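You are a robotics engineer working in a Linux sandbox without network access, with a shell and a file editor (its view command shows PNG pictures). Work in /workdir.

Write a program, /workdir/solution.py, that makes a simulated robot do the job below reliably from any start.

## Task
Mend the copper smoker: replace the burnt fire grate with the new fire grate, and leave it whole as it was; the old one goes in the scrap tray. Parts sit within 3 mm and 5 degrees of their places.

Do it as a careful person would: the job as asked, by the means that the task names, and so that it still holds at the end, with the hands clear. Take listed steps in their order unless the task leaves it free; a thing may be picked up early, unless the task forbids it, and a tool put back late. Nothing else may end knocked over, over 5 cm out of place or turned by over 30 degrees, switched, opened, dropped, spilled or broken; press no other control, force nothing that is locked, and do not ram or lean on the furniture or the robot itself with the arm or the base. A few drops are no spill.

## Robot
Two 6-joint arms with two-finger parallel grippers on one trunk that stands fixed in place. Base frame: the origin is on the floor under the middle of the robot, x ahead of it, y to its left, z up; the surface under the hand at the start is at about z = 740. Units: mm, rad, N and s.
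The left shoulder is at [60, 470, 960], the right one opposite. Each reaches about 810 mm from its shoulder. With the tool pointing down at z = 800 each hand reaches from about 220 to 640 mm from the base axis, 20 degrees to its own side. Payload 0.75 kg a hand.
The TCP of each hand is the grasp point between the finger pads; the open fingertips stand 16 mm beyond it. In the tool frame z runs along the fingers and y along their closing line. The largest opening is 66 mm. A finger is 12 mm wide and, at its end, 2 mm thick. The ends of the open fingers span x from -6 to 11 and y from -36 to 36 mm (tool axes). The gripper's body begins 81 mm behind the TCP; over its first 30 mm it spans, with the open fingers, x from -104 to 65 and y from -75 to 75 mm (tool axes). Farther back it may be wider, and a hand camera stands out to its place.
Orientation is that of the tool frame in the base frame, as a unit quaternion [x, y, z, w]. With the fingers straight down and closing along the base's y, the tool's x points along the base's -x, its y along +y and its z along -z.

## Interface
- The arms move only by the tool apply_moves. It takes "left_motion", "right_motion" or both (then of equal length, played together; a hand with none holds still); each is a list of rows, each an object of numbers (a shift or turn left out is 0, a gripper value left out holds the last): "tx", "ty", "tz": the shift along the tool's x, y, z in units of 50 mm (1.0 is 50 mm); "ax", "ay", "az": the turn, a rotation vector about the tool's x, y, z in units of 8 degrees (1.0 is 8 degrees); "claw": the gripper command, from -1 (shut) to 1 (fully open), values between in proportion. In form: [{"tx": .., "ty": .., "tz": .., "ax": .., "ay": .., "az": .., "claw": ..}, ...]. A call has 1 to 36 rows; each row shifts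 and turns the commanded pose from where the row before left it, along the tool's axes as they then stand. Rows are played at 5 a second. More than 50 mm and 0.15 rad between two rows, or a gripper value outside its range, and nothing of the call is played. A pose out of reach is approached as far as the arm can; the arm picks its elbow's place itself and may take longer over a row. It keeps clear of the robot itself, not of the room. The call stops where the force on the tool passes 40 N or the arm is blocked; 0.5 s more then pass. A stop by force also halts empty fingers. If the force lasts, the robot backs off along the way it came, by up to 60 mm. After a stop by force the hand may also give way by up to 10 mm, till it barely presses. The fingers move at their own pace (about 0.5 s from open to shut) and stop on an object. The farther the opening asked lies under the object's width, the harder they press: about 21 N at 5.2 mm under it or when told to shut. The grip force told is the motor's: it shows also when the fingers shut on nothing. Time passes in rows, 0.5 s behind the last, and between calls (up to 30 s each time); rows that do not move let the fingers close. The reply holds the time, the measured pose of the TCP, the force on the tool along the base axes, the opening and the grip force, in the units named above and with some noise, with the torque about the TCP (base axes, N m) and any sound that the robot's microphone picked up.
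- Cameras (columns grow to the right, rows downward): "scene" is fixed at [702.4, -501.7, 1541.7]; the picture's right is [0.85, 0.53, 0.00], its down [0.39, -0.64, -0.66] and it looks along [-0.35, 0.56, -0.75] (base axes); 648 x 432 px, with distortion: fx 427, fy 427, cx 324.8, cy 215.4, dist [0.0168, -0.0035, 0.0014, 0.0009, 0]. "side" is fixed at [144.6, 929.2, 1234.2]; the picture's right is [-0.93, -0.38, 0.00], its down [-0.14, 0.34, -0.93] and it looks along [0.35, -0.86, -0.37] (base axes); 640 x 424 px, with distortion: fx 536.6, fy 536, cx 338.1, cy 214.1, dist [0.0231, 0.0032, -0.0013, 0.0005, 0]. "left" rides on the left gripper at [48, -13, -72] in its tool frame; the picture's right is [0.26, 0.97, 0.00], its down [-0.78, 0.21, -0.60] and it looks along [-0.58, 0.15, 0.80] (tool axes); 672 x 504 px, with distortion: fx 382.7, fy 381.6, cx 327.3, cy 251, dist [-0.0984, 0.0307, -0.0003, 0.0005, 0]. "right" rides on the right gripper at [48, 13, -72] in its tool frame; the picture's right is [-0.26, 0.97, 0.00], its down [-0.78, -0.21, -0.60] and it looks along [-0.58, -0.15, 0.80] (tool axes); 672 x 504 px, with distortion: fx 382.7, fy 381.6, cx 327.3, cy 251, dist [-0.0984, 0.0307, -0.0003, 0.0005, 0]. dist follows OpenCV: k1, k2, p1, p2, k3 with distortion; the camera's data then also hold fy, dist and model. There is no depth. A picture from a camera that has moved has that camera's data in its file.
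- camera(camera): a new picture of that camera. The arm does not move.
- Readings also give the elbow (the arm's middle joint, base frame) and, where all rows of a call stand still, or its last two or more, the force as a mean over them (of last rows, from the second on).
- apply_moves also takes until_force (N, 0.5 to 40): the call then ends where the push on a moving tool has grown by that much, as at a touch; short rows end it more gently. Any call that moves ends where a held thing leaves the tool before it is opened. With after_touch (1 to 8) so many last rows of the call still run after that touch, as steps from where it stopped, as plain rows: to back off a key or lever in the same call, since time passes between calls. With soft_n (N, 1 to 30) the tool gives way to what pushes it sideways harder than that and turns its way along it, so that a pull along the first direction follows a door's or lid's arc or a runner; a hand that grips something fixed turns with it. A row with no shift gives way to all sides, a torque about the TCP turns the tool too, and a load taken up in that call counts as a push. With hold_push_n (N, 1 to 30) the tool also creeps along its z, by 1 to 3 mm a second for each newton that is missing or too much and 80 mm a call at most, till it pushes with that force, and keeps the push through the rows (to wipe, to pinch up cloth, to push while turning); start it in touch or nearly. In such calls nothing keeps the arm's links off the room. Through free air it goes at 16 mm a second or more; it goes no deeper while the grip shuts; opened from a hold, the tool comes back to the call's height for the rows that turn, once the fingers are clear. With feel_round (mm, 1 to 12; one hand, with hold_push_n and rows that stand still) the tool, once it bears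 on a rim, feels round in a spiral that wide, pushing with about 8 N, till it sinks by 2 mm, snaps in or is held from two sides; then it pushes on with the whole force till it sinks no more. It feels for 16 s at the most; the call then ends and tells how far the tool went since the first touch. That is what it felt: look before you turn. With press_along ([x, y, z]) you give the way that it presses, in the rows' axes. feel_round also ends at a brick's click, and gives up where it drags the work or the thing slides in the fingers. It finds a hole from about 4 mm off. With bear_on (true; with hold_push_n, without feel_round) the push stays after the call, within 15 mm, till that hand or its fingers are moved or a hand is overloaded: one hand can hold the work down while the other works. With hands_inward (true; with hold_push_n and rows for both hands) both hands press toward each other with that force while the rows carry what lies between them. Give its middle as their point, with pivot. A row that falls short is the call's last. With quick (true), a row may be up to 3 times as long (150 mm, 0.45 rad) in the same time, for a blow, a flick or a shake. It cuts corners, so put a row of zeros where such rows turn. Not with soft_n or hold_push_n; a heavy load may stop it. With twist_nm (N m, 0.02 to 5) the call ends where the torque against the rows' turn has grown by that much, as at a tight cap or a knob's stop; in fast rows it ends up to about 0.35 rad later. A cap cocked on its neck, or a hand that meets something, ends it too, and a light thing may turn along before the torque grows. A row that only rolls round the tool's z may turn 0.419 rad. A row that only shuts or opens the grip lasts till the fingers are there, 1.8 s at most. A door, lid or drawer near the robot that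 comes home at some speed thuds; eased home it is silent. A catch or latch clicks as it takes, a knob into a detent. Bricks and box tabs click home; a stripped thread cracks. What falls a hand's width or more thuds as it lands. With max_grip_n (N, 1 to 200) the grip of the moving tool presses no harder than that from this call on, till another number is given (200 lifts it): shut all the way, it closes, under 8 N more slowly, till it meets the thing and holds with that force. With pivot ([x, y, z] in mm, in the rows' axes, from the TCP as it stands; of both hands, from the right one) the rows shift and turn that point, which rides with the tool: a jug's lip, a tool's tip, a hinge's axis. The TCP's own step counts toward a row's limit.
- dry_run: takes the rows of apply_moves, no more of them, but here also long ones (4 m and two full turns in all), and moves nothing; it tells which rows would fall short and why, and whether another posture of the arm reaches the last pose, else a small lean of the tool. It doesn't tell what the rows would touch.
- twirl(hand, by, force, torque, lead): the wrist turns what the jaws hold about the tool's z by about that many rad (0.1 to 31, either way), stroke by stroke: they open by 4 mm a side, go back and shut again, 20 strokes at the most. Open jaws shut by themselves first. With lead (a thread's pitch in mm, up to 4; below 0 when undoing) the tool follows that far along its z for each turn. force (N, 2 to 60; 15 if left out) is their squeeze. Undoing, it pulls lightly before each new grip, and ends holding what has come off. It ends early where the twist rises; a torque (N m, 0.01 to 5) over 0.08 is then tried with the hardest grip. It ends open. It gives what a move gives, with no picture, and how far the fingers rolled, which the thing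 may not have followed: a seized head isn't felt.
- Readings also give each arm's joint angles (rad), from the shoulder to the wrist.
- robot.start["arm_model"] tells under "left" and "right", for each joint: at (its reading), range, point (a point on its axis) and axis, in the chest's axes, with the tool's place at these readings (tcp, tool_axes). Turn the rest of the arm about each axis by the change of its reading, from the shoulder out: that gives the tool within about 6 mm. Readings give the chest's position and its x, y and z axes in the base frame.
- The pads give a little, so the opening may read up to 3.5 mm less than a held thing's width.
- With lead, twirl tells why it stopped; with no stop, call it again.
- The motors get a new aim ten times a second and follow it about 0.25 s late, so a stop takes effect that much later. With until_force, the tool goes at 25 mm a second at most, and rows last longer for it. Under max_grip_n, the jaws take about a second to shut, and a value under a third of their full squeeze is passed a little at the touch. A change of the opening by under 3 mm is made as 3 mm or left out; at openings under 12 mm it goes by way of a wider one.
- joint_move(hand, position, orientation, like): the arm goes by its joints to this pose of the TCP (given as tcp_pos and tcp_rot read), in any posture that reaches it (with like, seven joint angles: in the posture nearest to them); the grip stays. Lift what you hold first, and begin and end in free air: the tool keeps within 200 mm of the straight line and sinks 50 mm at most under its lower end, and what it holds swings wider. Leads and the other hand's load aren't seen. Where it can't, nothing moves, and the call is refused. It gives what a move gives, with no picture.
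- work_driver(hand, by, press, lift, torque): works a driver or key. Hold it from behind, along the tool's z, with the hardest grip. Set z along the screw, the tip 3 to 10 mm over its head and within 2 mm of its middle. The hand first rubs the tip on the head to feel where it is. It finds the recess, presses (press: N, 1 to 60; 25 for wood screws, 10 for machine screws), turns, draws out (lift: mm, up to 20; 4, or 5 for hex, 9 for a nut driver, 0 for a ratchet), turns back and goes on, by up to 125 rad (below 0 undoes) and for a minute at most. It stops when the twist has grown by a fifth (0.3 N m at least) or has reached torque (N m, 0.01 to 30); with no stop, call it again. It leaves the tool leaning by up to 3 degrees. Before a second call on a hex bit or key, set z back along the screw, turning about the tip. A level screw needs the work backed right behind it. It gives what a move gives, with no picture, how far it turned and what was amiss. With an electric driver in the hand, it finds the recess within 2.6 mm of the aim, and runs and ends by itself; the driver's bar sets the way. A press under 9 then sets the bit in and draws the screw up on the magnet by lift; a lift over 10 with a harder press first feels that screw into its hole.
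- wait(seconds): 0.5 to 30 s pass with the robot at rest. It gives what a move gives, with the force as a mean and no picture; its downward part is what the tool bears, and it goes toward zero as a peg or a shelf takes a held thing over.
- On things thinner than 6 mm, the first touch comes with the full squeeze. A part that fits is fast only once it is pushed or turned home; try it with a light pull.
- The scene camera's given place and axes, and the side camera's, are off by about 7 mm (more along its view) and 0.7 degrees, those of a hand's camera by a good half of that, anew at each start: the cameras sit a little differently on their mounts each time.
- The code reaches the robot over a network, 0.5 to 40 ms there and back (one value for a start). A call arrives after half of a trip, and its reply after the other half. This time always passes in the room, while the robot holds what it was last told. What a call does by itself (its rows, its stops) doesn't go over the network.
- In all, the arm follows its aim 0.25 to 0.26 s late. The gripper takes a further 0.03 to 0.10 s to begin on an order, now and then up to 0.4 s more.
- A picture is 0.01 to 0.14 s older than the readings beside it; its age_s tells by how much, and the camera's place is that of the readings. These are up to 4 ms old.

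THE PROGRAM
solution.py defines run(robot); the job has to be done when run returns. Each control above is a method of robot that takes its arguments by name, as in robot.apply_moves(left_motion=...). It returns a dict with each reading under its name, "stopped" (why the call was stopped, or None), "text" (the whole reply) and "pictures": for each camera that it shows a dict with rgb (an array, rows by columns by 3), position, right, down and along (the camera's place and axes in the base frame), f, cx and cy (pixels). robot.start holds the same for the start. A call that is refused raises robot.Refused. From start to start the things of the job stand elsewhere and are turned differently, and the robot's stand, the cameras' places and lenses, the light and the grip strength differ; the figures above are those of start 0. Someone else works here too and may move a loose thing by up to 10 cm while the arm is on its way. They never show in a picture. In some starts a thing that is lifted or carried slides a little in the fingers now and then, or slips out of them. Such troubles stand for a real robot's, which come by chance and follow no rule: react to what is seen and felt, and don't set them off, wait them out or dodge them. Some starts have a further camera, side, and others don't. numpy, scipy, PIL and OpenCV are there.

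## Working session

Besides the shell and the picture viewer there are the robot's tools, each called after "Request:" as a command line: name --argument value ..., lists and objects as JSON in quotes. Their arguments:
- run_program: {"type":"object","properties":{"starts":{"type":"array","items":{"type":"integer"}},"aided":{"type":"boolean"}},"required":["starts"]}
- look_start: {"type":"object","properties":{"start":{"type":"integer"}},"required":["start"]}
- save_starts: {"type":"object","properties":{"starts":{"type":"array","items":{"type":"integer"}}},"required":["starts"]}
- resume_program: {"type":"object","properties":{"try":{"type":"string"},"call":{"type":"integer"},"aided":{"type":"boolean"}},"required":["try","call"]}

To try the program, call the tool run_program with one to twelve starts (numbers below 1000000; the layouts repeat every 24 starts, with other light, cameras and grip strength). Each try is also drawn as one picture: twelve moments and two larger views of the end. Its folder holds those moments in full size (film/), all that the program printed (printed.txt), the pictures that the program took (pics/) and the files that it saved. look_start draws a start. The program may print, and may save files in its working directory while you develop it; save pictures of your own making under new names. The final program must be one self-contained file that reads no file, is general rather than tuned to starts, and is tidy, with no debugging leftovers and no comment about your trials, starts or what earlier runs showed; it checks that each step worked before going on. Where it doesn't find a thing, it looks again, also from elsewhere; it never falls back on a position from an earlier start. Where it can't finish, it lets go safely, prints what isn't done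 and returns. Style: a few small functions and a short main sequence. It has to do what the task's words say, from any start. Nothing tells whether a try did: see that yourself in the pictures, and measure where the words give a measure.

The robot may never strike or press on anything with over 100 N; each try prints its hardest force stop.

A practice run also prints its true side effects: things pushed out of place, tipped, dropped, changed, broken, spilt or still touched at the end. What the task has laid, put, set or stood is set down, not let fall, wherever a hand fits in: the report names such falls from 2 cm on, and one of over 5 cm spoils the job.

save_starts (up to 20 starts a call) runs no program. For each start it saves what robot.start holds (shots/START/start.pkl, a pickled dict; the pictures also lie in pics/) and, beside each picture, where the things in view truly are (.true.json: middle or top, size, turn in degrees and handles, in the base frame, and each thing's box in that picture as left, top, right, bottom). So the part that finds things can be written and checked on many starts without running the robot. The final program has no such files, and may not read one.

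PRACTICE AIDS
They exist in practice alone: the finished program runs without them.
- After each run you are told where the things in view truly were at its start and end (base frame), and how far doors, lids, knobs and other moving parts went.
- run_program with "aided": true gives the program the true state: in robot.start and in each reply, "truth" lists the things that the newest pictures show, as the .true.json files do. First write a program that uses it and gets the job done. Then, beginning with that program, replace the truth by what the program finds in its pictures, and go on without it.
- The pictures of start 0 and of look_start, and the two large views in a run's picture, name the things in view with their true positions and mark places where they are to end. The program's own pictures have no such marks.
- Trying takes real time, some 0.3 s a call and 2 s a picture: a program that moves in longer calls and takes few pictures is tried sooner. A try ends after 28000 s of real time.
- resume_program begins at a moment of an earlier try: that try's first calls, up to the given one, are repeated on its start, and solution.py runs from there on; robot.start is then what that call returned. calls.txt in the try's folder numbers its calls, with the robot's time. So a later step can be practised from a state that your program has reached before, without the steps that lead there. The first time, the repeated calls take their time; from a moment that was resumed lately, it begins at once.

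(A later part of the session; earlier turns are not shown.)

```bash
cd /workdir/dev; cat g_plan.py e_part.py f_table.py
```

```text
from itertools import compress, product, takewhile
from f_table import *


# ---------------------------------------------------------------- planning

MARGIN = 15
HOVER = 34
LEANS = np.radians([0, 6, 12, 18, 24, 30, 36, 42, 48, 54, 60])
STEEP = 4
BELLOWS = (120, 135)
LOW, HIGH = 45, 165
STAND = (130, 0, -120)


def hand_hull(arm):
    """Points on the gripper's body, its camera and the roots of its fingers, in the tool's axes."""
    fingers = np.array([(15, 48, -14), (-18, 38, -34), (25, 78, -52), (-26, 78, -52)])
    camera = [54, -13 * arm.sign, -80] + 24 * unit(grid([0, 1], [-1, 0, 1], [0, 1]))
    return np.vstack([grid(np.linspace(-104, 65, 6), np.linspace(-75, 75, 6), [-81]), camera, fingers, fingers * [1, -1, 1]])


def grasp(arm, thing, lean):
    """The thing's pose in the tool's axes when it is gripped with this lean."""
    tool = frame(UP * thing.grip.height, hand_axes(0, lean)) @ frame(-PAD - [0, thing.grip.aside * arm.sign, 0])
    return np.linalg.inv(tool)


def hand_for(hold, place, heading, height=None):
    """The tool's pose that has a thing, held so, upright at this place or at this height over it."""
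    return frame([*place[:2], place[2] if height is None else height], turn(UP * heading)) @ np.linalg.inv(hold)


class Bench:
    """What is known of the table and of what stands on it."""

    def __init__(self, arms, views, landmarks):
        self.arms, self.things = arms, make_things()
        self.body, self.old, self.new, *self.layers = self.things
        self.bare, (self.tray, red) = bare_table(views), find_tray(redness(views))
        top, anywhere = self.layers[-1], frame([460, 50, TABLE])
        self.new.pose, new_share = self.new.search(views[::2], anywhere, (260, 400))
        top.pose, top_share = top.search(views[::2], shifted(anywhere, UP * top.seat), (260, 400))
        for thing in (self.body, self.old, *self.layers):
            thing.pose, thing.site = frame([*top.place[:2], TABLE + thing.seat]), "smoker"
        self.new.site, self.shaken, self.latched = "table", False, True
        marks = landmarks[landmarks[:, 2] > TABLE + 15]
        marks = marks[(np.linalg.norm(marks[:, None] - marks, axis=2) < 30).sum(1) > 3]
        self.marks = marks[(level(marks, top.place) > 135) & (level(marks, self.new.place) > 55) & (level(marks, self.tray[:3, 3]) > 125)]
        self.complete = min(new_share, top_share, red) > 0.5

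    def near(self, thing):
        """The other things that may hide it."""
        return [t for t in self.things if t is not thing and level(t.place, thing.place) < 280]

    def stack(self):
        return [t for t in self.things if self.in_smoker(t.place) and t not in [arm.load for arm in self.arms]]

    def ground(self, thing):
        """What the thing is in or over, and the height at which it rests there."""
        if self.in_smoker(thing.place):
            return "smoker", TABLE + thing.seat
        return ("tray", TABLE + 4) if (np.abs(carry(np.linalg.inv(self.tray), thing.place)[:2]) < [75, 45]).all() else ("table", TABLE)

    def site_of(self, thing):
        """Says where a thing stands properly: in the smoker, in the tray or on the table; else it is askew."""
        site, floor = self.ground(thing)
        centred = site != "smoker" or level(thing.place, self.body.place) < 3.2
        if site == "smoker" and thing is self.layers[-1] and not self.latched:
            return "askew"
        return site if centred and abs(thing.place[2] - floor) < 3 and thing.pose[2, 2] > np.cos(0.06) else "askew"

    def next_step(self):
        """The thing to be moved next and its target; None when the job is done."""
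        wanted = [self.new, *self.layers] if self.old.site == "tray" else []
        good = list(takewhile(lambda thing: thing.site == "smoker", wanted))
        if wanted and good == wanted:
            return None
        due = wanted[len(good)] if wanted else self.old
        wrong = [thing for thing in self.stack()[1:] if thing not in good]
        if wrong and wrong != [due]:
            return wrong[-1], "table"
        return due, "smoker" if wanted else "tray"

    def posts(self, but=None):
        """All obstacles as upright cylinders (x, y, radius, top), except a carried thing."""
        posts = [(*self.body.place[:2], BELLOWS[0], TABLE + BELLOWS[1]), (*self.tray[:2, 3], 115, TABLE + 35)]
        for thing in self.things:
            if thing is not but:
                slack = 0 if thing.pose[2, 2] > 0.99 else thing.radius
                posts += [(*p[:2], r, p[2] + slack) for r, p in zip(thing.outline[:, 0], carry(thing.pose, thing.outline[:, 1:] * UP))]
        return np.vstack([posts, np.c_[self.marks[:, :2], np.full(len(self.marks), 12), self.marks[:, 2] + 15]])

    def in_smoker(self, place):
        return level(place, self.body.place) < 30

    def heading(self, arm, thing, place, hold, lift=LOW):
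        """A heading with which the arm can grip the thing at this place and lift its foot that high; None if there is none."""
        posts = self.posts(thing)
        posts = posts[level(posts, place) > 45]
        lift = thing.gates[0] + MARGIN if self.in_smoker(place) else lift
        for heading in arm.bearing(place) + np.radians([0, 25, -25, 50, -50]):
            pose = hand_for(hold, place, heading)
            if clearance(arm, carry(pose, hand_hull(arm)), posts) > 10 and all(
                    arm.reaches(shifted(pose, UP * up)) for up in (-10, TABLE + lift - place[2])):
                return heading
        return None

    def lean(self, arm, thing, source, lift, goal=None):
        """The least lean that serves the arm at both places; None if there is none."""
        ends = [(source, lift)] if goal is None else [(goal, HIGH), (source, lift)]
        leans = LEANS[:STEEP] if lift == HIGH or any(self.in_smoker(place) for place, _ in ends) else LEANS
        return next((lean for lean in leans if all(self.heading(arm, thing, p, grasp(arm, thing, lean), up) is not None for p, up in ends)), None)

    def spots(self, thing, arms):
        """Bare places where the thing can stand, the handiest for these arms first."""
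        cells, room = CELLS[::5, ::5].reshape(-1, 2), self.bare[::5, ::5].ravel()
        posts = self.posts(thing)
        gaps = level(cells[:, None], posts) - posts[:, 2]
        room = np.minimum(room, gaps[:, 0 if self.shaken else 2:].min(1)) - thing.radius
        ease = np.minimum(np.minimum(room, gaps[:, 0] + 15 - thing.radius), 55)
        away = np.array([level(cells, arm.chain.shoulder) for arm in arms])
        cost = 0.3 * level(cells, thing.place) + 1.6 * np.maximum(away, 330).max(0) - 3 * ease
        fit = np.flatnonzero((room > 15) & (away.min(0) > 250) & (away.max(0) < 650))
        return [np.r_[cells[k], TABLE] for k in fit[np.argsort(cost[fit])]]

    def goals(self, thing, target):
        if target == "smoker":
            return [self.body.place + UP * thing.seat]
        return [carry(self.tray, [along, 0, 0]) for along in (0, -25, 25)] if target == "tray" else []

    def plan(self, thing, target):
        """Which arm carries the thing next, with what lean, and where to: the target, or a spot on the way."""
        goals = self.goals(thing, target)
        arms = sorted(self.arms, key=lambda arm: level(arm.chain.shoulder, thing.place))
        for lift in (HIGH, LOW):
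            able = [arm for arm in arms if self.lean(arm, thing, thing.place, lift) is not None]
            for arm, goal in product(able, goals):
                lean = self.lean(arm, thing, thing.place, lift, goal)
                if lean is not None and lean < LEANS[STEEP]:
                    return arm, lean, goal
            for arm in able:
                second = min(self.arms, key=lambda a: level(a.chain.shoulder, goals[0])) if goals else arm
                for spot in self.spots(thing, (arm, second))[:150]:
                    lean = self.lean(arm, thing, thing.place, lift, spot)
                    if lean is not None and (not goals or self.lean(second, thing, spot, HIGH, goals[0]) is not None):
                        return arm, lean, spot
        raise Trouble(f"no arm can carry the {thing.name} to the {target}")


def clearance(arm, points, posts):
    """How far these points keep from the posts and from the robot's own stand."""
    stand = (points - arm.chain.shoulder - STAND)[:, ::2].max(1)
    return min(np.maximum(level(points[:, None], posts) - posts[:, 2], points[:, 2:] - posts[:, 3]).min(), stand.min())


def room_at(bench, arm, poses):
    """The least clearance of the hand and its load at these poses."""
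    if arm.load:
        angle = np.arange(12) * np.pi / 6
        ends = carry(arm.hold, np.c_[np.cos(angle), np.sin(angle), 0 * angle] * arm.load.radius)
    else:
        ends = grid([4], [-36, -12, 12, 36], [16])
    points, posts = np.vstack([hand_hull(arm), ends]), bench.posts(arm.load)
    return min(min(clearance(arm, p, posts), p[:, 2].min() - TABLE) for p in (carry(pose, points) for pose in poses))


def room_for(bench, arm, a, b=None):
    """The same at one pose, or on the straight line to another."""
    return room_at(bench, arm, [a] if b is None else [between(a, b, s) for s in np.linspace(0, 1, int(np.linalg.norm(gap(a, b)[:3]) / 15) + 3)])


def drawn_in(arm, pose):
    """The pose, drawn toward the shoulder as far as is needed to reach it."""
    inward = unit((arm.chain.shoulder - pose[:3, 3]) * [1, 1, 0])
    return next((p for p in (shifted(pose, inward * d) for d in (*range(0, 300, 15), -30, -60)) if arm.reaches(p)), None)


def freed(bench, arm, pose):
    """The nearest pose, higher or closer, that is in reach and clear of everything."""
    for up in range(0, 300, 15):
        near = drawn_in(arm, shifted(pose, UP * up))
        if near is not None and room_for(bench, arm, near) > MARGIN:
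            return near
    raise Trouble(f"the {arm.side} hand has no room near {pose[:3, 3].round()}")


def direct_ways(bench, arm, goal, first, last):
    """Poses that lead straight to the goal, or up, over and down to it, the lowest way first."""
    start = arm.pose
    if level(start[:3, 3], goal[:3, 3]) < 130 and room_for(bench, arm, start, goal) > max(min(first, last), 3):
        yield [goal]
    for height in np.arange(max(start[2, 3], goal[2, 3]), 1160, 15):
        up, over = (drawn_in(arm, shifted(pose, UP * (height - pose[2, 3]))) for pose in (start, goal))
        if up is not None and over is not None and all(room_for(bench, arm, a, b) > need for a, b, need in
                                                       ((up, over, MARGIN), (start, up, first), (over, goal, last))):
            yield [up, over, goal]


def detour(bench, arm, goal, need):
    """Joint angles along some free way to the goal, found by growing random ways from both ends; None if there is none."""
    def sweep(a, b):
        return [a + (b - a) * share for share in eased(np.abs(b - a)[:3].sum() / 0.04, np.abs(b - a).sum() / 0.1)]

    def free(a, b):
        return room_at(bench, arm, [arm.build.tool(q) for q in sweep(a, b)]) > need

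    def shortest(stops):
        last = next(k for k in range(len(stops) - 1, 0, -1) if k == 1 or free(stops[0], stops[k]))
        return sweep(stops[0], stops[last]) + (shortest(stops[last:]) if stops[last + 1:] else [])

    if not arm.reaches(goal):
        return None
    trees, random = [[[arm.q]], [[arm.posture(goal)]]], np.random.default_rng(0)
    for count in range(600):
        stray = random.normal([0, 0, 0.7, 0, 0, 0], [1, 1, 1, 0.001, 0.001, 0.002]) * (20 + count % 5 * 25)
        pose = nudged(between(arm.pose, goal, np.clip(random.uniform(-0.3, 1.3), 0, 1)), stray)
        via = arm.posture(pose)
        if via is not None and pose[0, 3] > 240 and room_for(bench, arm, pose) > MARGIN:
            ways = [min(tree, key=lambda way: np.abs(way[-1] - via).sum()) + [via] for tree in trees]
            joined = [free(*way[-2:]) for way in ways]
            if all(joined):
                return shortest(ways[0] + ways[1][-2::-1])
            for tree, way in compress(zip(trees, ways), joined):
                tree.append(way)
    return None


def travel(bench, arm, goal, step=25, **options):
    """Goes to the goal by a way that keeps clear of everything."""
    first, last = (min(MARGIN, room_for(bench, arm, pose) - 1) for pose in (arm.pose, goal))
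    lines = (arm.line(poses, step) for poses in direct_ways(bench, arm, goal, first, last))
    path = next(filter(None, lines), None) or detour(bench, arm, goal, min(first, last, 10) - 1)
    if path is None:
        raise Trouble(f"the {arm.side} arm has no way to {goal[:3, 3].round()}")
    arm.follow(path, **options)
from collections import namedtuple
from itertools import product
from d_arm import *


# ---------------------------------------------------------------- round parts

PAD = np.array([4.0, 0.0, 8.0])
Grip = namedtuple("Grip", "height aside opening width squeeze")


class Thing:
    """Something round about its own z, which starts at its foot.

    `outline` runs round its wall as (radius, height); `rings` are the circles that show as edges.
    With `copper`, the picture is redder outside a ring, or inside if its radius is negative.
    `seat` is its foot's height over the smoker's; on the way there it meets something at each of its `gates`."""

    def __init__(self, name, outline, rings, seat=0, gates=(), grip=None, copper=False):
        self.name, self.outline, self.rings = name, np.array(outline, float), np.array(rings, float)
        self.seat, self.gates, self.grip, self.copper = seat, gates, grip, copper
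        self.radius, self.height = self.outline.max(0)
        self.pose, self.site = None, None

    @property
    def place(self):
        return self.pose[:3, 3]

    def hides(self, points, eye):
        """Which of these points its wall hides from the eye; all in its own axes."""
        (r0, z0), (r1, z1) = self.outline[:-1].T, self.outline[1:].T
        z1 = np.where(z1 == z0, z0 - 0.05, z1)
        slope, ray = (r1 - r0) / (z1 - z0), eye - points
        wall, rise = r0 + slope * (points[:, 2:] - z0), slope * ray[:, 2:]
        a = (ray[:, :2] ** 2).sum(1, keepdims=True) - rise ** 2
        b = (ray[:, :2] * points[:, :2]).sum(1, keepdims=True) - rise * wall
        spare = b * b - a * ((points[:, :2] ** 2).sum(1, keepdims=True) - wall ** 2)
        t = (np.array([-1, 1])[:, None, None] * np.sqrt(np.abs(spare)) - b) / (a + 1e-12)
        along = (points[:, 2:] + t * ray[:, 2:] - z0) / (z1 - z0)
        far = t * np.linalg.norm(ray, axis=1, keepdims=True) > 1.0
        return ((spare > 0) & far & (t < 1) & (along >= 0) & (along <= 1)).any((0, 2))

    def edges(self, pose, eye, others=(), pitch=3.0):
        """Points and tangents, in its own axes, of the rings and side lines that the eye sees when it has this pose."""
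        own = carry(np.linalg.inv(pose), eye)
        points, tangents, clear = [], [], []
        for r, z in self.rings:
            angle = np.linspace(0, 2 * np.pi, int((abs(r) * 3 + 50) / pitch), endpoint=False)
            out = np.c_[np.cos(angle), np.sin(angle), 0 * angle]
            points.append(out * r + UP * z), tangents.append(np.cross(UP, out)), clear.append(0 * out)
        for (r0, z0), (r1, z1) in zip(self.outline, self.outline[1:]):
            cosine = (r0 + (own[2] - z0) * (r1 - r0) / max(z1 - z0, 1e-6)) / np.hypot(*own[:2])
            if z1 - z0 > 8 and abs(cosine) < 1 and not self.copper:
                for angle in np.arctan2(own[1], own[0]) + np.arccos(cosine) * np.array([-1, 1]):
                    out = np.array([np.cos(angle), np.sin(angle), 0])
                    line = np.linspace(out * r0 + UP * z0, out * r1 + UP * z1, int((z1 - z0) / pitch / 1.5) + 3)[1:-1]
                    points.append(line), tangents.append(0 * line + unit(out * (r1 - r0) + UP * (z1 - z0))), clear.append(0 * line + out * 0.3)
        points, tangents = np.vstack(points), np.vstack(tangents)
        hidden = self.hides(points + np.vstack(clear), own)
        for other in others:
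            riding = level(other.place, self.place) < 30
            into = np.linalg.inv(shifted(other.pose, (pose[:3, 3] - self.place) * [1, 1, 0] * riding))
            hidden |= other.hides(carry(into @ pose, points), carry(into, eye))
        return points[~hidden], tangents[~hidden]

    def fit(self, views, start, spread, others=(), pivot=0):
        """The pose near `start` that matches the pictures best, and the share of its edges that they show."""
        def pose_of(state):
            return start @ tipped(state[:3], np.r_[state[3:], 0], pivot)

        state, share = fit_edges(views, lambda v, s: (*self.edges(pose_of(s), v.eye, others), pose_of), np.zeros(5), spread, (4, 3, 2), self.copper)
        return pose_of(state), share

    def likeness(self, views, pose, shifts, step, others=()):
        """How well the pictures show it at each of these shifts from the pose, which lie `step` apart."""
        shown, seen = np.zeros(len(shifts)), np.zeros(len(shifts))
        tiles = np.unique(np.round(shifts / 70), axis=0, return_inverse=True)[1].ravel()
        probes = carry(pose, self.rings[:, 1:] * UP) + grid([-40, 0, 40], [-40, 0, 40], [0])[:, None]
        for view, tile in product(views, range(tiles.max() + 1)):
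            k = tiles == tile
            middle = shifts[k].mean(0)
            if sample(view.free, view.pixels(probes + middle)).any():
                points, tangents = self.edges(shifted(pose, middle), view.eye, others, 3 + step)
                if len(points):
                    points = carry(pose, points)
                    scale = view.focal[0] / np.linalg.norm(points + middle - view.eye, axis=1).mean()
                    blur = 1.5 ** np.clip(np.round(np.log(0.45 * step * scale) / np.log(1.5)), 0, 4)
                    evidence, free = view.evidence(points + shifts[k, None], tangents @ pose[:3, :3].T, blur, self.copper)
                    shown[k] += evidence.sum(1)
                    seen[k] += free.sum(1)
        return shown / (seen + 0.25 * seen.max() + 1)

    def search_near(self, views, pose, reach, others=()):
        """Looks for it within a few millimetres of this pose. Returns the best pose and its share."""
        near = grid(np.arange(-reach, reach + 0.1), np.arange(-reach, reach + 0.1), [0])
        starts = [np.zeros(3), *peaks(near, self.likeness(views, pose, near, 1, others), 1.5, 3)]
        spread = [2, 2, 0.2 if self.copper else 1, 0.003, 0.003]
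        found = best(self.fit(views, shifted(pose, start), spread, others) for start in starts)
        ray = unit(carry(found[0], UP * self.height) - views[-1].eye)
        return best([found] + [self.fit(views, shifted(found[0], ray * d), spread, others) for d in (-2, 2) if not self.copper])

    def search(self, views, pose, reach, others=()):
        """The same, within a wide `reach` (x, y) of this pose, wherever nothing else stands."""
        shifts = grid(np.arange(-reach[0], reach[0] + 1, 4), np.arange(-reach[1], reach[1] + 1, 4), [0])
        for other in others:
            if level(other.place, self.place) > 30:
                shifts = shifts[level(shifts + pose[:3, 3], other.place) > 45]
        starts = peaks(shifts, self.likeness(views, pose, shifts, 4, others), 12, 5)
        return best(self.search_near(views, shifted(pose, start), 6, others) for start in starts)

    def search_in_hand(self, view, pose, others=()):
        """Its pose between the fingers, where it may have slid or swung from this one, and the share of its edges shown."""
        shifts = grid(np.arange(-9, 9.1, 1.5), [0], np.arange(-12, 6.1, 1.5)) @ pose[:3, :3].T
        swings = [pose @ tipped(0, [0, pitch, 0], self.grip.height) for pitch in np.arange(-0.16, 0.161, 0.02)]
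        scores = np.array([self.likeness([view], swing, shifts, 1.5, others) for swing in swings])
        swing, shift = np.unravel_index(scores.argmax(), scores.shape)
        stayed, slid = (self.fit([view], start, [1.5, 1, 1.5, 0.015, 0.015], others, self.grip.height)
                        for start in (pose, shifted(swings[swing], shifts[shift])))
        return slid if slid[1] > stayed[1] + 0.03 else stayed


def peaks(shifts, scores, apart, count):
    """The best few shifts that lie well apart."""
    shifts, found = shifts[np.argsort(-scores)], []
    while len(shifts) and len(found) < count:
        found.append(shifts[0])
        shifts = shifts[level(shifts, shifts[0]) > apart]
    return found


def best(fits):
    return max(fits, key=lambda fit: fit[1])


def tipped(shift, tilt, pivot):
    """A shift, and a tilt about the point of z at this height."""
    return frame(shift + UP * pivot - turn(tilt) @ UP * pivot, turn(tilt))


def make_things():
    """The smoker's body, the burnt grate, the new one, and what stands on a grate from the inside out."""
    grate = ([(39.1, 17.5), (39.1, 19.5), (2.9, 19.5), (2.9, 120), (6.8, 124), (6.8, 135.6), (3.9, 140), (0, 140)],
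             [(39.1, 19.5), (6.8, 124), (6.8, 135.6), (3.9, 140)], 4, (120, 102.5), Grip(130, 0, 32, 12.5, 200))
    return [
        Thing("smoker's body", [(51, 0), (51, 4), (42.2, 4), (42.2, 93), (51, 93), (51, 95.7), (42.2, 95.7), (42.2, 103), (45.9, 103),
                                (45.9, 107.5), (42.2, 107.5), (42.2, 120), (40.3, 120), (40.3, 4), (0, 4)],
              [(40.3, 120), (-45.9, 107.5)], copper=True),
        Thing("burnt grate", *grate),
        Thing("new grate", *grate),
        Thing("liner", [(37.8, 0), (37.8, 108), (36.85, 112), (35.25, 112), (35.25, 0)],
              [(37.8, 0), (36.85, 112), (35.25, 112), (35.25, 0)], 24, (144, 120), Grip(106, 36.5, 20, 2, 15)),
        Thing("fuel cartridge", [(27.8, 0), (27.8, 130), (9.7, 130), (9.7, 0)],
              [(27.8, 0)] + [(r, 130) for r in (27.8, 25.4, 23.7, 13.5, 11.8, 9.7)], 24, (144,), Grip(123, 0, 66, 53, 10)),
        Thing("spark screen", [(31.9, 0), (31.9, 12), (6.9, 12), (6.9, 25.6), (5, 28), (0, 28)],
              [(31.9, 0), (31.9, 12), (6.9, 12), (6.9, 25.6), (5, 28)], 144, (154,), Grip(23, 0, 32, 12.5, 200)),
        Thing("funnel top", [(45.3, 0), (45.3, 50), (12.5, 89.6), (12.5, 114), (10.3, 114), (10.3, 89.6)],
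              [(45.3, 0), (45.3, 50), (12.5, 89.6), (12.5, 114), (10.3, 114)], 108, (172, 120), Grip(102, 0, 46, 23.8, 200))]
from e_part import *


# ---------------------------------------------------------------- the table

CELL = 4
CELLS = np.stack(np.meshgrid(np.arange(100, 860, CELL), np.arange(-700, 800, CELL), indexing="ij"), -1)


def from_above(view, height):
    """The picture laid on the level plane at this height, and which of its cells it shows."""
    points = np.concatenate([CELLS, np.full(CELLS.shape[:2] + (1,), height)], -1)
    pixels, rays = view.pixels(points), unit(points - view.eye)
    seen = (sample(view.free, pixels) > 0.99) & (rays @ view.pose[:3, 2] > 0.6) & (rays[..., 2] < -0.45)
    return sample(cv2.GaussianBlur(view.rgb, (0, 0), 1.5), pixels), seen


def bare_table(views):
    """For each cell, how far it is to the nearest one that is not bare table."""
    votes, count = np.zeros(CELLS.shape[:2]), np.zeros(CELLS.shape[:2])
    for view in views:
        colour, seen = from_above(view, TABLE)
        shade = np.log(cv2.medianBlur(colour, 5) + 5.0)
        usual = shade[seen & (shade[..., 1] >= np.median(shade[seen][:, 1]))]
        shade -= np.median(usual, axis=0)
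        votes += seen & (np.ptp(shade, axis=2) < 0.1) & (np.abs(shade[..., 1]) < 0.3)
        count += seen
    return cv2.distanceTransform(np.uint8(votes > 0.3 * count), cv2.DIST_L2, 5) * CELL


def redness(views):
    """For each cell: 1 where the pictures show the tray's red, -1 where they show something else."""
    votes, count = np.zeros(CELLS.shape[:2], np.float32), np.zeros(CELLS.shape[:2], np.float32)
    for view in views:
        colour, seen = from_above(view, TABLE + 25)
        red, green, blue = np.moveaxis(colour.astype(float), -1, 0)
        votes += seen * np.where((red > 1.25 * green + 3) & (green - blue < 0.2 * (red - green)), 1, -1)
        count += seen
    return votes / np.maximum(count, 1)


def tray_share(votes, tray):
    """How red the cells are that a tray with this pose covers."""
    return votes[(np.abs((CELLS - tray[:2, 3]) @ tray[:2, :2]) < [95, 65]).all(-1)].mean()


def find_tray(votes):
    """The pose of the middle of the tray's floor, and how red the cells are that it covers."""
    square = np.stack(np.meshgrid(*[np.arange(-30, 31) * CELL] * 2, indexing="ij"), -1)
    best = (-np.inf,)
    for angle in np.radians(np.arange(0, 180, 5)):
        inside = np.float32((np.abs(square @ turn(UP * angle)[:2, :2]) < [95, 65]).all(-1))
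        score = cv2.GaussianBlur(cv2.filter2D(votes, -1, inside / inside.sum()), (0, 0), 1)
        best = max(best, (score.max(), angle, *CELLS.reshape(-1, 2)[score.argmax()]))
    return frame([*best[2:], TABLE + 4], turn(UP * best[1])), best[0]
```

```bash
cd /workdir/dev; cat b_see.py c_cal.py; cat dv.py ed.py t_fits.py; cat ../sumrun.py
```

```text
from functools import lru_cache
from a_kin import *


# ---------------------------------------------------------------- pictures

def camera_pose(picture):
    return frame(picture["position"], np.transpose([picture["right"], picture["down"], picture["along"]]))


def sample(image, pixels):
    """The image's values at these pixels; zero outside it."""
    flat = np.zeros((-(-pixels[..., 0].size // 1024) * 1024, 2), np.float32)
    flat[:pixels[..., 0].size] = pixels.reshape(-1, 2)
    values = cv2.remap(image, flat.reshape(-1, 1024, 2), None, cv2.INTER_LINEAR)
    return values.reshape((len(flat),) + image.shape[2:])[:pixels[..., 0].size].reshape(pixels.shape[:-1] + image.shape[2:])


class View:
    """A picture with its lens and the pose of its camera."""

    def __init__(self, picture, pose):
        self.rgb, self.pose = picture["rgb"], pose
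        self.focal = np.array([picture["f"], picture.get("fy", picture["f"])])
        self.middle = np.array([picture["cx"], picture["cy"]])
        self.dist = np.array(picture.get("dist", np.zeros(5)), float)
        self.free = np.ones(self.rgb.shape[:2], np.float32)

    @property
    def eye(self):
        return self.pose[:3, 3]

    def flat(self, pixels):
        """Pixels as undistorted directions (x, y, 1) in the camera's axes."""
        bent = (np.reshape(pixels, (-1, 1, 2)) - self.middle) / self.focal
        xy = cv2.undistortPointsIter(bent, np.eye(3), self.dist, None, None, (3, 20, 1e-8))
        return np.c_[xy[:, 0], np.ones(len(xy))]

    def pixels(self, points):
        local = (points - self.eye) @ self.pose[:3, :3]
        x, y = np.moveaxis(np.clip(local[..., :2] / np.maximum(local[..., 2:], 1e-3), -2, 2), -1, 0)
        k1, k2, p1, p2, k3 = self.dist
        r = x * x + y * y
        gain = 1 + r * (k1 + r * (k2 + r * k3))
        bent = [x * gain + 2 * p1 * x * y + p2 * (r + 2 * x * x), y * gain + 2 * p2 * x * y + p1 * (r + 2 * y * y)]
        return np.stack(bent, -1) * self.focal + self.middle

    def outline(self, points, tangents):
        """Pixels of points on an edge, and the directions across the edge there."""
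        pixels = self.pixels(points)
        return pixels, unit(self.pixels(points + 0.1 * tangents) - pixels)[..., ::-1] * [-1, 1]

    @lru_cache(maxsize=14)
    def slopes(self, blur):
        """The gradients of the blurred picture's logarithm and of its redness, in thousandths."""
        colour = np.float32(self.rgb)
        soft = cv2.GaussianBlur(np.dstack([np.log(colour + 10), (colour[..., 0] - colour[..., 2]) / (0.7 * colour.mean())]), (0, 0), blur)
        return [np.int16(cv2.Sobel(soft, -1, *d, scale=blur * 300).round()) for d in ((1, 0), (0, 1))]

    def contrast(self, pixels, across, blur, copper):
        """How steeply the colour changes at these pixels in these directions; with `copper`, how steeply it turns redder."""
        gx, gy = (sample(g, pixels) for g in self.slopes(blur))
        slope = (gx * across[..., :1] + gy * across[..., 1:]) / 1000
        return np.maximum(slope[..., 3], 0) if copper else np.linalg.norm(slope[..., :3], axis=-1)

    def evidence(self, points, tangents, blur, copper=False):
        """From 0 to 1: how well the picture shows an edge at each of these points."""
        pixels, across = self.outline(points, tangents)
        sharp = self.contrast(pixels, across, blur, copper) - 1.5 * self.contrast(pixels, across[..., ::-1] * [-1, 1], blur, copper)
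        free = sample(self.free, pixels)
        return np.clip(sharp / 0.15, 0, 1) * free, free

    def edges(self, points, tangents, reach, copper):
        """For each point: the pixel of the best edge within reach, the direction across it and a weight."""
        pixels, across = self.outline(points, tangents)
        steps = np.arange(-reach, reach + 0.1, 0.5)
        line = pixels[:, None] + steps[:, None] * across[:, None]
        power = self.contrast(line, across[:, None], 1.0, copper)
        peak = (power[:, 1:-1] >= power[:, :-2]) & (power[:, 1:-1] > power[:, 2:])
        merit = np.sqrt(power[:, 1:-1]) * peak * np.exp(-(steps[1:-1] / reach) ** 2)
        n, k = np.arange(len(pixels)), merit.argmax(1) + 1
        before, top, after = power[n, k - 1], power[n, k], power[n, k + 1]
        shift = steps[k] + np.clip(0.25 * (before - after) / (before - 2 * top + after - 1e-9), -0.25, 0.25)
        aligned = top > 1.5 * self.contrast(line[n, k], across[:, ::-1] * [-1, 1], 1.0, copper)
        weight = np.clip(top / 0.08 - 0.4, 0, 1) * peak[n, k - 1] * aligned * (sample(self.free, line).min(1) > 0.9)
        return pixels + shift[:, None] * across, across, weight


def fit_edges(views, edges_of, state, spread, reaches, copper=False):
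    """Bends `state` till the edges that edges_of(view, state) predicts lie on those of the pictures.

    edges_of gives points and tangents in the thing's own axes, and a function from a state to the thing's pose.
    Returns the state and the share of the visible edge points that were met."""
    start, state = np.array(state, float), np.array(state, float)
    for reach in reaches:
        misses, slopes, weights, visible, due = [], [], [], 0, 30
        for view in views:
            points, tangents, pose_of = edges_of(view, state)
            if not len(points):
                continue
            pose = pose_of(state)
            found, across, weight = view.edges(carry(pose, points), tangents @ pose[:3, :3].T, reach, copper)
            here = view.pixels(carry(pose, points))
            visible, due = visible + (sample(view.free, here) > 0.9).sum(), max(due, 0.5 * len(points))
            misses.append(((found - here) * across).sum(1))
            slopes.append(np.transpose([((view.pixels(carry(pose_of(state + d), points)) - here) * across).sum(1) / d.sum()
                                        for d in np.diag(np.multiply(spread, 1e-3))]))
            weights.append(weight)
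        if not misses:
            return state, 0.0
        miss, slope, weight = np.concatenate(misses), np.vstack(slopes), np.concatenate(weights)
        step = np.zeros_like(state)
        for scale in (reach, reach / 2, reach / 3, reach / 4):
            trust = weight / (1 + ((miss - slope @ step) / scale) ** 2) ** 2 * 0.5
            step = np.linalg.solve(slope.T @ (slope * trust[:, None]) + np.diag(np.power(spread, -2.0)),
                                   slope.T @ (miss * trust) + (start - state) / np.square(spread))
        state = state + step
    return state, (weight * (np.abs(miss - slope @ step) < 1.0)).sum() / max(visible, due)


def grid(*axes):
    return np.stack(np.meshgrid(*axes, indexing="ij"), -1).reshape(-1, len(axes))


def finger_edges():
    """Points and tangents along the outline of the open fingers, in the tool's axes."""
    lines = [((0.7, 33, 16), (7.5, 33, 16), 12), ((-1.7, 33.2, 13.5), (-16.5, 37.2, -29), 24), ((9.7, 36.6, 13), (15.3, 47.7, -14), 24)]
    points = np.vstack([np.linspace(a, b, n) for a, b, n in lines])
    tangents = np.vstack([np.tile(unit(np.subtract(b, a)), (n, 1)) for a, b, n in lines])
    return np.vstack([points, points * [1, -1, 1]]), np.vstack([tangents, tangents * [1, -1, 1]])


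def camera_seat(pictures, mount):
    """Where the hand's camera truly sits, from the open fingers in its pictures."""
    view = View({**pictures[0], "rgb": np.median([p["rgb"] for p in pictures], axis=0)}, mount)
    points, tangents = finger_edges()
    shifts = grid(np.arange(-12, 13, 1.5), np.arange(-12, 13, 1.5), np.arange(-14, 15, 2.0))
    shift = shifts[view.evidence(points + shifts[:, None], tangents, 3.0)[0].sum(1).argmax()]
    state, share = fit_edges([view], lambda v, s: (points, tangents, lambda s: nudged(np.eye(4), s)),
                                np.r_[shift, 0, 0, 0], [5, 5, 5, 0.003, 0.003, 0.003], (8, 5, 3, 2))
    return np.linalg.inv(nudged(np.eye(4), state)) @ mount, share


def finger_shadow(view, tool, width):
    """Marks the part of a hand camera's picture that the fingers hide."""
    shape = np.array([(-2, -1, 17.5), (10.5, -1, 17.5), (10.5, 3.5, 17.5), (-2, 3.5, 17.5), (-26, 4, -52), (25, -1, -52),
                      (22, 22, -28), (-18, 22, -28), (25, 45, -52), (-26, 45, -52)])
    ends = np.vstack([np.linspace(a, b, 9) for a in shape for b in shape])
    for side in (-1, 1):
        pixels = view.pixels(carry(tool, (ends + [0, width / 2, 0]) * [1, side, 1]))
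        cv2.fillConvexPoly(view.free, cv2.convexHull(np.int32(pixels)), 0)
from itertools import combinations
from scipy.sparse import coo_matrix
from scipy.sparse.csgraph import connected_components
from b_see import *


# ---------------------------------------------------------------- calibration


class Build:
    """How an arm truly is: joint offsets, sag under its weight and the camera's seat."""
    SPREAD = np.r_[np.radians([1, 1.5, 1.5, 3, 3, 3]), [0.3] * 3, np.radians([0.3] * 3), np.radians([1, 1]), 2]

    def __init__(self, chain, mount):
        self.chain, self.seat, self.error = chain, mount, np.zeros(len(self.SPREAD))

    def offsets(self, q, error):
        jacobian = self.chain.forward(q)[1]
        levers = jacobian[2, 1:3] / 500
        return error[:6] + np.r_[0, error[12:14] * levers, 0, 0, 0]

    def tool(self, q, error=None):
        error = self.error if error is None else error
        return shifted(self.chain.forward(q + self.offsets(q, error))[0], UP * error[14])

    def mount(self, error=None):
        return nudged(np.eye(4), (self.error if error is None else error)[6:12]) @ self.seat

    def camera(self, q, error=None):
        return self.tool(q, error) @ self.mount(error)

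    def camera_slopes(self, q):
        here = self.camera(q)
        return np.transpose([gap(self.camera(q, self.error + d), here) / d.sum()
                             for d in np.diag(self.SPREAD * 1e-3)])


def features(view):
    """SIFT features, as directions and codes; faint ones, as on the table, are brought out first."""
    grey = np.log(cv2.GaussianBlur(cv2.cvtColor(view.rgb, cv2.COLOR_RGB2GRAY).astype(np.float32), (0, 0), 0.7) + 10)
    detail = grey - cv2.GaussianBlur(grey, (0, 0), 12)
    image = np.uint8(np.clip(128 + 100 * detail / (cv2.GaussianBlur(detail ** 2, (0, 0), 14) + 4e-4) ** 0.35, 0, 255))
    keys, codes = cv2.SIFT_create(2000, contrastThreshold=0.015, edgeThreshold=12).detectAndCompute(image, np.uint8(view.free))
    return view.flat(np.array([k.pt for k in keys]) - 0.25), np.sqrt(codes / codes.sum(1, keepdims=True))


def matches(a, b, slack):
    """Index pairs of the features that two views share, at most `slack` pixels from where the poses allow."""
    rays_a, rays_b = (np.float32(unit(v.spots @ v.pose[:3, :3].T)) for v in (a, b))
    likeness = a.codes @ b.codes.T * (np.abs(np.float32(unit(np.cross(rays_a, b.eye - a.eye))) @ rays_b.T) < slack / 380)
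    best = likeness.argmax(1)
    second, first = np.sqrt(np.maximum(2 - 2 * np.partition(likeness, -2, axis=1)[:, -2:], 0)).T
    i = np.flatnonzero((first < np.minimum(0.75 * second, 0.42)) & (likeness.argmax(0)[best] == np.arange(len(best))))
    if slack > 5 and len(i) >= 10:
        keep = cv2.findEssentialMat(a.spots[i, :2], b.spots[best[i], :2], np.eye(3), cv2.USAC_FAST, 0.999, 0.002)[1]
        i = i[:0] if keep is None else i[keep[:, 0] > 0]
    return [(k, best[k]) for k in i] if len(i) >= 10 else []


def landmarks(views, own, cross):
    """Points seen in several views: their places, and for each sighting the view, point and direction.

    `own` is the slack between views of one arm, `cross` that between the arms."""
    first = np.cumsum([0] + [len(v.spots) for v in views])
    links = np.array([(first[i] + m, first[j] + n) for (i, a), (j, b) in combinations(enumerate(views), 2)
                      if a.build is b.build or cross for m, n in matches(a, b, own if a.build is b.build else cross)])
    label = connected_components(coo_matrix((np.ones(len(links)), links.T), (first[-1],) * 2), directed=False)[1]
    seen_by = np.repeat(np.arange(len(views)), np.diff(first))
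    spots = np.vstack([v.spots for v in views])
    poses = np.array([v.pose for v in views])
    rays = unit(np.einsum("nij,nj->ni", poses[seen_by, :3, :3], spots))
    places, sightings = [], []
    for track in np.flatnonzero(np.bincount(label) >= 3):
        k = np.flatnonzero(label == track)
        k = k[np.unique(seen_by[k], return_index=True)[1]]
        eyes = poses[seen_by[k], :3, 3]
        across = np.eye(3) - rays[k, :, None] * rays[k, None, :]
        if len(k) < 3 or np.linalg.eigvalsh(across.mean(0))[0] < 0.003:
            continue
        place = np.linalg.solve(across.sum(0), np.einsum("nij,nj->i", across, eyes))
        slack = own if len({views[n].build for n in seen_by[k]}) == 1 else cross
        if place[2] > TABLE - 80 and np.linalg.norm(unit(place - eyes) - rays[k], axis=1).max() < slack / 380:
            sightings += [(seen_by[n], len(places), *spots[n, :2]) for n in k]
            places.append(place)
    sightings = np.array(sightings)
    return np.array(places), sightings[:, 0].astype(int), sightings[:, 1].astype(int), sightings[:, 2:]


def on_table(places):
    """Which landmarks lie in the widest level plane near the table's height."""
    near = np.abs(places[:, 2] - TABLE) < 20
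    area = near / (np.linalg.norm(places[:, None] - places, axis=2) < 40).sum(1)
    a, b, c = places[np.random.default_rng(0).choice(len(places), (3, 3000), p=area / area.sum())]
    normals = unit(np.cross(b - a, c - a))
    inside = np.abs(normals @ places.T - (normals * a).sum(1)[:, None]) < 1.5
    return inside[np.argmax(inside @ area * (np.abs(normals[:, 2]) > 0.9995))] & near


def adjust(views, builds, own, cross):
    """Bundle adjustment of the arms' errors on the landmarks, which it returns."""
    places, by, of, seen = landmarks(views, own, cross)
    n, size = len(views), len(Build.SPREAD)
    play = np.zeros((n, 6))
    spread = np.r_[np.tile(Build.SPREAD, len(builds)), np.tile([0.4] * 3 + [0.001] * 3, n)]
    flush = np.zeros(len(places), bool)
    for sweep in range(24):
        if sweep in (0, 3, 8):
            chain = np.zeros((6 * n, len(spread)))
            chain[:, size * len(builds):] = np.eye(6 * n)
            for i, view in enumerate(views):
                k = builds.index(view.build) * size
                chain[6 * i:6 * i + 6, k:k + size] = view.build.camera_slopes(view.q)
        if sweep in (12, 16, 20):
            flush = on_table(places)
        poses = np.array([nudged(v.build.camera(v.q), p) for v, p in zip(views, play)])
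        reach, axes = places[of] - poses[by, :3, 3], poses[by, :3, :3]
        local = np.einsum("ni,nij->nj", reach, axes)
        miss = (local[:, :2] / local[:, 2:] - seen) * 380
        weight = 1 / np.sqrt(1 + (miss ** 2).sum(1) / max(0.4, min(max(own, cross) / 2, 15) * 0.75 ** sweep) ** 2) / 0.4
        slope = np.concatenate([np.tile(np.eye(2), (len(of), 1, 1)), -local[:, :2, None] / local[:, 2:, None]], 2)
        d_place = slope @ axes.transpose(0, 2, 1) * (380 * weight / local[:, 2])[:, None, None]
        d_pose = np.zeros((len(of), 2, n, 6))
        d_pose[np.arange(len(of)), :, by] = np.concatenate([-d_place, np.cross(d_place, reach[:, None])], 2)
        d_pose, error = d_pose.reshape(len(of), 2, -1), miss * weight[:, None]
        alone, mixed, pull = np.tile(np.eye(3) * 1e-5, (len(places), 1, 1)), np.zeros((len(places), 3, 6 * n)), np.zeros_like(places)
        np.add.at(alone, of, d_place.transpose(0, 2, 1) @ d_place)
        np.add.at(mixed, of, d_place.transpose(0, 2, 1) @ d_pose)
        np.add.at(pull, of, np.einsum("nij,ni->nj", d_place, error))
        alone[flush, 2, 2] += 2
        pull[flush, 2] += 2 * (places[flush, 2] - TABLE)
        follow, drift = np.linalg.solve(alone, mixed), np.linalg.solve(alone, pull[..., None])[..., 0]
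        d_pose, mixed = d_pose.reshape(-1, 6 * n), mixed.reshape(-1, 6 * n)
        stiffness = d_pose.T @ d_pose - mixed.T @ follow.reshape(-1, 6 * n)
        force = d_pose.T @ error.ravel() - mixed.T @ drift.ravel()
        state = np.r_[np.concatenate([b.error for b in builds]), play.ravel()]
        step = -np.linalg.solve(chain.T @ stiffness @ chain + np.diag(spread ** -2.0), chain.T @ force + state / spread ** 2)
        for k, build in enumerate(builds):
            build.error = build.error + step[k * size:(k + 1) * size]
        play += step[size * len(builds):].reshape(n, 6)
        places -= drift + follow @ (chain @ step)
    for view, p in zip(views, play):
        view.pose = nudged(view.build.camera(view.q), p)
    return places


def calibrate(views, builds):
    """Learns the arms' errors from their views: each arm by itself, then both together. Returns the landmarks."""
    for view in views:
        view.spots, view.codes = features(view)
    for own, cross in ((60, 0), (2.5, 35), (2, 2.5)):
        places = adjust(views, builds, own, cross)
    return places
"""dev harness: counting/logging robot proxy, checkpoints"""
import pickle, os, time, sys
import numpy as np
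np.set_printoptions(suppress=True,linewidth=200,precision=2)
class Proxy:
    def __init__(s,robot,n=0):
        s.r=robot; s.n=n; s.start=robot.start; s.Refused=robot.Refused; s.truth={}; s.upd(robot.start); s.last=None
    def upd(s,r):
        for t in r.get('truth') or []:
            if 'centre' in t: s.truth[t['name']]=t
    def __getattr__(s,name):
        f=getattr(s.r,name)
        def g(**k):
            r=f(**k)
            if name!='dry_run': s.n+=1
            s.upd(r); s.last=r
            extra={a:b for a,b in r.items() if not a.startswith(('left','right','chest','text','clock','pictures','truth','stopped','taken','stops so far'))}
            if r.get('stopped') or set(extra)-{'heard'} or extra.get('heard') not in (None,'pop','snap') or 'short' in r['text']: print('  !!',s.n,r.get('stopped'),extra,[l for l in r['text'].split('\n') if 'short' in l])
            return r
        return g
class P(pickle.Pickler):
    def persistent_id(s,o): return 'robot' if isinstance(o,Proxy) else None
import b_see,cv2,glob
def _get(v):
    d={**v.__dict__,'free':np.packbits(v.free>.5),'codes':None}
    if 'file' in d: d['rgb']=None
    return d
def _set(v,d):
    v.__dict__.update(d); v.__dict__.pop('slopes',None)
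    if v.rgb is None: v.rgb=np.ascontiguousarray(cv2.imread(v.file)[...,::-1])
    v.free=np.float32(v.free if v.free.ndim==2 else np.unpackbits(v.free)[:v.rgb[...,0].size].reshape(v.rgb.shape[:2]))
def _copy(v):
    c=object.__new__(b_see.View); c.__dict__.update(v.__dict__); return c
b_see.View.__getstate__,b_see.View.__setstate__,b_see.View.__copy__=_get,_set,_copy
def dump(o,path,mode='wb'):
    with open(path,mode) as f: P(f).dump(o)
def loads(path,robot=None):
    with open(path,'rb') as f:
        while f.peek(1):
            u=pickle.Unpickler(f); u.persistent_load=lambda i:robot; yield u.load()
def load(path,robot=None): return next(loads(path,robot))
def checkpoint(robot,state):
    dump((robot.n,robot.truth,state),f'ck{robot.n}.pkl'); print('CHECKPOINT',os.getcwd(),robot.n)
def resume(robot,path):
    robot=Proxy(robot); robot.n,robot.truth,state=load(path,robot); return robot,state
def st(arm,tag='',goal=None):
    from a_kin import gap,turn_of
    p=arm.pose
    print(arm.robot.n,tag,arm.side,p[:3,3].round(1),'' if goal is None else gap(p,goal)*[1,1,1,57.3,57.3,57.3],'F',arm.force,'w',arm.width,arm.reply[arm.side+'_grasp_force'],'t',arm.reply['clock'])
NAMES={'bur':'burnt fire grate','new':'new fire grate','lin':'fire liner','fue':'fuel cartridge','spa':'spark screen','fun':'smoker funnel top','smo':'copper smoker'}
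LINES=[]
def true_foot(robot,key):
    t=[v for k,v in robot.truth.items() if NAMES[key].split()[-1] in k and (key not in('bur','new') or key in k) and (key!='smo' or 'copper' in k)]
    if not t: return None
    t=t[0]; c=np.array(t['centre'],float); c[2]=t['foot_top_z'][0]
    if key=='smo': a=np.radians(t['yaw']); c[:2]-=33.5*np.array([np.cos(a),np.sin(a)])
    return c,t['tilt']
FITS=[]
def say(tag,thing,pose=None,share=None,ref=None,arm=None,views=None,others=()):
    import copy
    if views:
        for v in views:
            if not hasattr(v,'file') and os.path.isdir('pics'):
                name=os.path.abspath(max(glob.glob('pics/*.png'),key=lambda s:int(s[5:].split('_')[0])))
                im=cv2.imread(name)
                if im is not None and np.array_equal(im[...,::-1],v.rgb): v.file=name
        dump((tag,thing,pose,share,list(views),list(others),len(LINES)+1),'FITS.pkl','ab')
    k=thing.name[:3]; s=f'{tag} {k}'
    f=lambda v:' '.join(f'{x:.1f}' for x in v)
    if pose is not None:
        ref=thing.pose if ref is None else ref
        s+=f' @{f(pose[:3,3])} d({f(pose[:3,3]-ref[:3,3])}) t({f(np.degrees(pose[:2,2]))}) {share:.2f}'
    if arm is not None:
        s+=f' F({f(arm.force)}) n{arm.robot.n} {arm.heard}'
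        if tag[:5] in('TRUTH','FOUND') and hasattr(arm.robot,'truth'): s+=' true '+' body '.join(str(None) if t is None else f'{f(t[0])} t{t[1]}' for t in (true_foot(arm.robot,k),true_foot(arm.robot,'smo')))+f' me {f(thing.place)}'
    LINES.append(s)
    with open('log.txt','a') as o: o.write(s+'\n')
def step(b):
    r=b.arms[0].robot
    if hasattr(r,'truth'): dump((r.n,r.truth,(b,0)),f'ck{r.n}.pkl'); say(f'CK {r.n}',b.body)
def sub(path,pairs):
    s=open(path).read()
    for a,b in pairs:
        if isinstance(a,tuple):
            i=s.index(a[0]); j=s.index(a[1],i) if a[1] else len(s); s=s[:i]+b+s[j:]
        else:
            assert a in s,(path,a); s=s.replace(a,b)
    open(path,'w').write(s)
import sys; sys.path.insert(0,'/workdir/dev')
from h_job import *
from dv import *
def draw(f,k=-1,crop=None,scale=1,pose=None):
    tag,thing,p,share,views,others,line=f
    p=p if pose is None else pose
    v=views[k]; img=v.rgb.copy()
    pts,tan=thing.edges(p,v.eye,others,4)
    px=v.pixels(carry(p,pts)) if len(pts) else np.zeros((0,2))
    if crop:
        c=v.pixels(carry(p,[[0,0,thing.height*0.7]]))[0]; x0=int(np.clip(c[0]-crop/2,0,img.shape[1]-crop)); y0=int(np.clip(c[1]-crop/2,0,max(img.shape[0]-crop,0)))
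        img=img[y0:y0+crop,x0:x0+crop]
    else: x0=y0=0
    img=cv2.resize(img,None,fx=scale,fy=scale,interpolation=cv2.INTER_CUBIC)
    fr=sample(v.free,px) if len(px) else []
    for (x,y),q in zip(px,fr):
        if abs(x)<5000 and abs(y)<5000: cv2.circle(img,(int(round((x-x0+.5)*scale-.5)),int(round((y-y0+.5)*scale-.5))),1,(0,255,0) if q>.9 else (255,0,0),-1)
    cv2.putText(img,f'{line} {tag} {thing.name[:5]} {share:.2f}',(4,16),0,0.55,(255,255,0),2)
    return img
def mont(imgs,cols,path):
    h=max(i.shape[0] for i in imgs); w=max(i.shape[1] for i in imgs)
    out=np.zeros((h*(-(-len(imgs)//cols)),w*cols,3),np.uint8)
    for n,i in enumerate(imgs): out[n//cols*h:n//cols*h+i.shape[0],n%cols*w:n%cols*w+i.shape[1]]=i
    cv2.imwrite(path,out[...,::-1])
def fits(run):
    for f in loads(f'/workdir/runs/{run}/FITS.pkl'):
        if isinstance(f,list): yield from f
        else: yield f
def draw2(f,thing,p,k=-1,crop=260,scale=2.5):
    tag,th,_,share,views,others,line=f
    v=views[k]; img=v.rgb.copy()
    pts,tan=thing.edges(p,v.eye,others,3)
    found,ac,w=v.edges(carry(p,pts),tan@p[:3,:3].T,2,thing.copper); px=v.pixels(carry(p,pts)); m=((found-px)*ac).sum(1)
    c=px[sample(v.free,px)>.9].mean(0); x0=int(np.clip(c[0]-crop/2,0,img.shape[1]-crop)); y0=int(np.clip(c[1]-crop/2,0,max(img.shape[0]-crop,0)))
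    img=np.uint8(255*(img[y0:y0+crop,x0:x0+crop]/255)**0.7)
    img=cv2.resize(img,None,fx=scale,fy=scale,interpolation=cv2.INTER_CUBIC)
    for (x,y),q,ww,mm in zip(px,sample(v.free,px),w,m):
        if q>.9: cv2.circle(img,(int(round((x-x0+.5)*scale-.5)),int(round((y-y0+.5)*scale-.5))),1,(0,255,0) if ww>.5 and abs(mm)<1 else (255,0,255) if ww>.5 else (255,255,0),-1)
    cv2.putText(img,f'{line} {tag} {thing.name[:5]}',(4,16),0,0.55,(255,255,0),2)
    return img
import sys,glob,re
for d in sorted(glob.glob(f'/workdir/runs/{sys.argv[1]}_start*')):
    L=open(d+'/log.txt').read().split('\n'); print('==',d[-12:],len(L))
    for i,l in enumerate(L):
        show=l.startswith(('MISHAP','FOUND','WIDE','PULL')) or (l.startswith('pull') and 'pop' in l) or (l.startswith('press') and 'snap' in l) or 'askew' in l
        m=re.search(r'd\((.*?)\) t\((.*?)\) (\S+)',l)
        if m:
            dd=[float(x) for x in m[1].split()]; t=[float(x) for x in m[2].split()]; sh=float(m[3]); lat=(dd[0]**2+dd[1]**2)**.5
            if l.startswith('hold') and (lat>4 or abs(dd[2])>2.5 or sh<0.45): show=True
            if l.startswith('rec') and (lat>4 or abs(dd[2])>2.8 or sh<0.5): show=True
            if l.startswith('low') and (lat>3 or dd[2]>3.5): show=True
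            if l.startswith('grip') and (lat>2.5 or abs(dd[2])>3): show=True
        if show: print('  ',i+1,re.sub(r' F\(.*?\)| pop| snap','',l)[:130])
```

```bash
cd /workdir/dev; grep -n "tray\|MISHAP" ../runs/029_start47/log.txt | cut -c1-150 | head -12; ls ../runs/029_start47 ../runs/029_start47/pics | head -80 | tr '\n' ' '; for d in ../runs/029_start4[0-6]; do grep -n "^tray" $d/log.txt | cut -c1-120; done
```

```text
75:tray -0.13 bur @356.0 -380.0 744.0 d(-112.0 -24.0 0.0) t(0.0 0.0) 0.03
76:MISHAP the tray has been moved smo
90:tray -0.57 bur @492.0 -312.0 744.0 d(136.0 68.0 0.0) t(0.0 0.0) 0.07
91:MISHAP the tray has been moved smo
105:tray -0.22 bur @412.0 -368.0 744.0 d(-80.0 -56.0 0.0) t(0.0 0.0) 0.11
106:MISHAP the tray has been moved smo
120:tray -0.35 bur @544.0 -268.0 744.0 d(132.0 100.0 0.0) t(0.0 0.0) 0.04
121:MISHAP the tray has been moved smo
135:tray -0.43 bur @464.0 -380.0 744.0 d(-80.0 -112.0 0.0) t(0.0 0.0) 0.13
136:MISHAP the tray has been moved smo
150:tray -0.25 bur @352.0 -300.0 744.0 d(-112.0 80.0 0.0) t(0.0 0.0) 0.04
151:MISHAP the tray has been moved smo
../runs/029_start47: FITS.pkl LOG.pkl calls.txt ck103.pkl ck125.pkl ck153.pkl ck175.pkl ck207.pkl ck232.pkl ck260.pkl ck291.pkl ck316.pkl ck346.pkl ck372.pkl ck396.pkl ck426.pkl ck450.pkl ck475.pkl ck506.pkl ck52.pkl ck531.pkl ck555.pkl ck82.pkl film film.png log.txt pics printed.txt solution.py survey2.pkl  ../runs/029_start47/pics: 000_left.json 000_left.png 000_right.json 000_right.png 000_scene.json 000_scene.png 000_side.json 000_side.png 006_left.json 006_left.png 009_left.json 009_left.png 011_left.json 011_left.png 014_left.json 014_left.png 016_left.json 016_left.png 019_left.json 019_left.png 022_left.json 022_left.png 024_left.json 024_left.png 027_left.json 027_left.png 029_left.json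 029_left.png 032_left.json 032_left.png 034_left.json 034_left.png 038_right.json 038_right.png 041_right.json 041_right.png 043_right.json 043_right.png 046_right.json 046_right.png 048_right.json 048_right.png 051_right.json 051_right.png 054_right.json 054_right.png 056_right.json 75:tray 0.02 bur @544.0 -272.0 744.0 d(128.0 68.0 0.0) t(0.0 0.0) 0.06
79:tray 0.38 bur @416.0 -340.0 744.0 d(0.0 0.0 0.0) t(0.0 0.0) 0.35
75:tray 0.05 bur @392.0 -148.0 744.0 d(4.0 0.0 0.0) t(0.0 0.0) 0.04
79:tray 0.34 bur @392.0 -148.0 744.0 d(4.0 0.0 0.0) t(0.0 0.0) 0.31
70:tray 0.31 bur @416.0 -24.0 744.0 d(0.0 -4.0 0.0) t(0.0 0.0) 0.30
74:tray 0.55 bur @416.0 -20.0 744.0 d(0.0 0.0 0.0) t(0.0 0.0) 0.53
80:tray 0.04 bur @272.0 -196.0 744.0 d(-124.0 40.0 0.0) t(0.0 0.0) 0.06
84:tray 0.35 bur @400.0 -236.0 744.0 d(4.0 0.0 0.0) t(0.0 0.0) 0.33
74:tray -0.05 bur @400.0 -380.0 744.0 d(-112.0 -28.0 0.0) t(0.0 0.0) 0.04
78:tray 0.32 bur @512.0 -352.0 744.0 d(0.0 0.0 0.0) t(0.0 0.0) 0.30
75:tray 0.13 bur @400.0 -152.0 744.0 d(0.0 0.0 0.0) t(0.0 0.0) 0.11
79:tray 0.34 bur @400.0 -152.0 744.0 d(0.0 0.0 0.0) t(0.0 0.0) 0.32
74:tray 0.01 bur @264.0 -192.0 744.0 d(-104.0 -4.0 0.0) t(0.0 0.0) 0.06
78:tray 0.25 bur @368.0 -188.0 744.0 d(0.0 0.0 0.0) t(0.0 0.0) 0.22
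```

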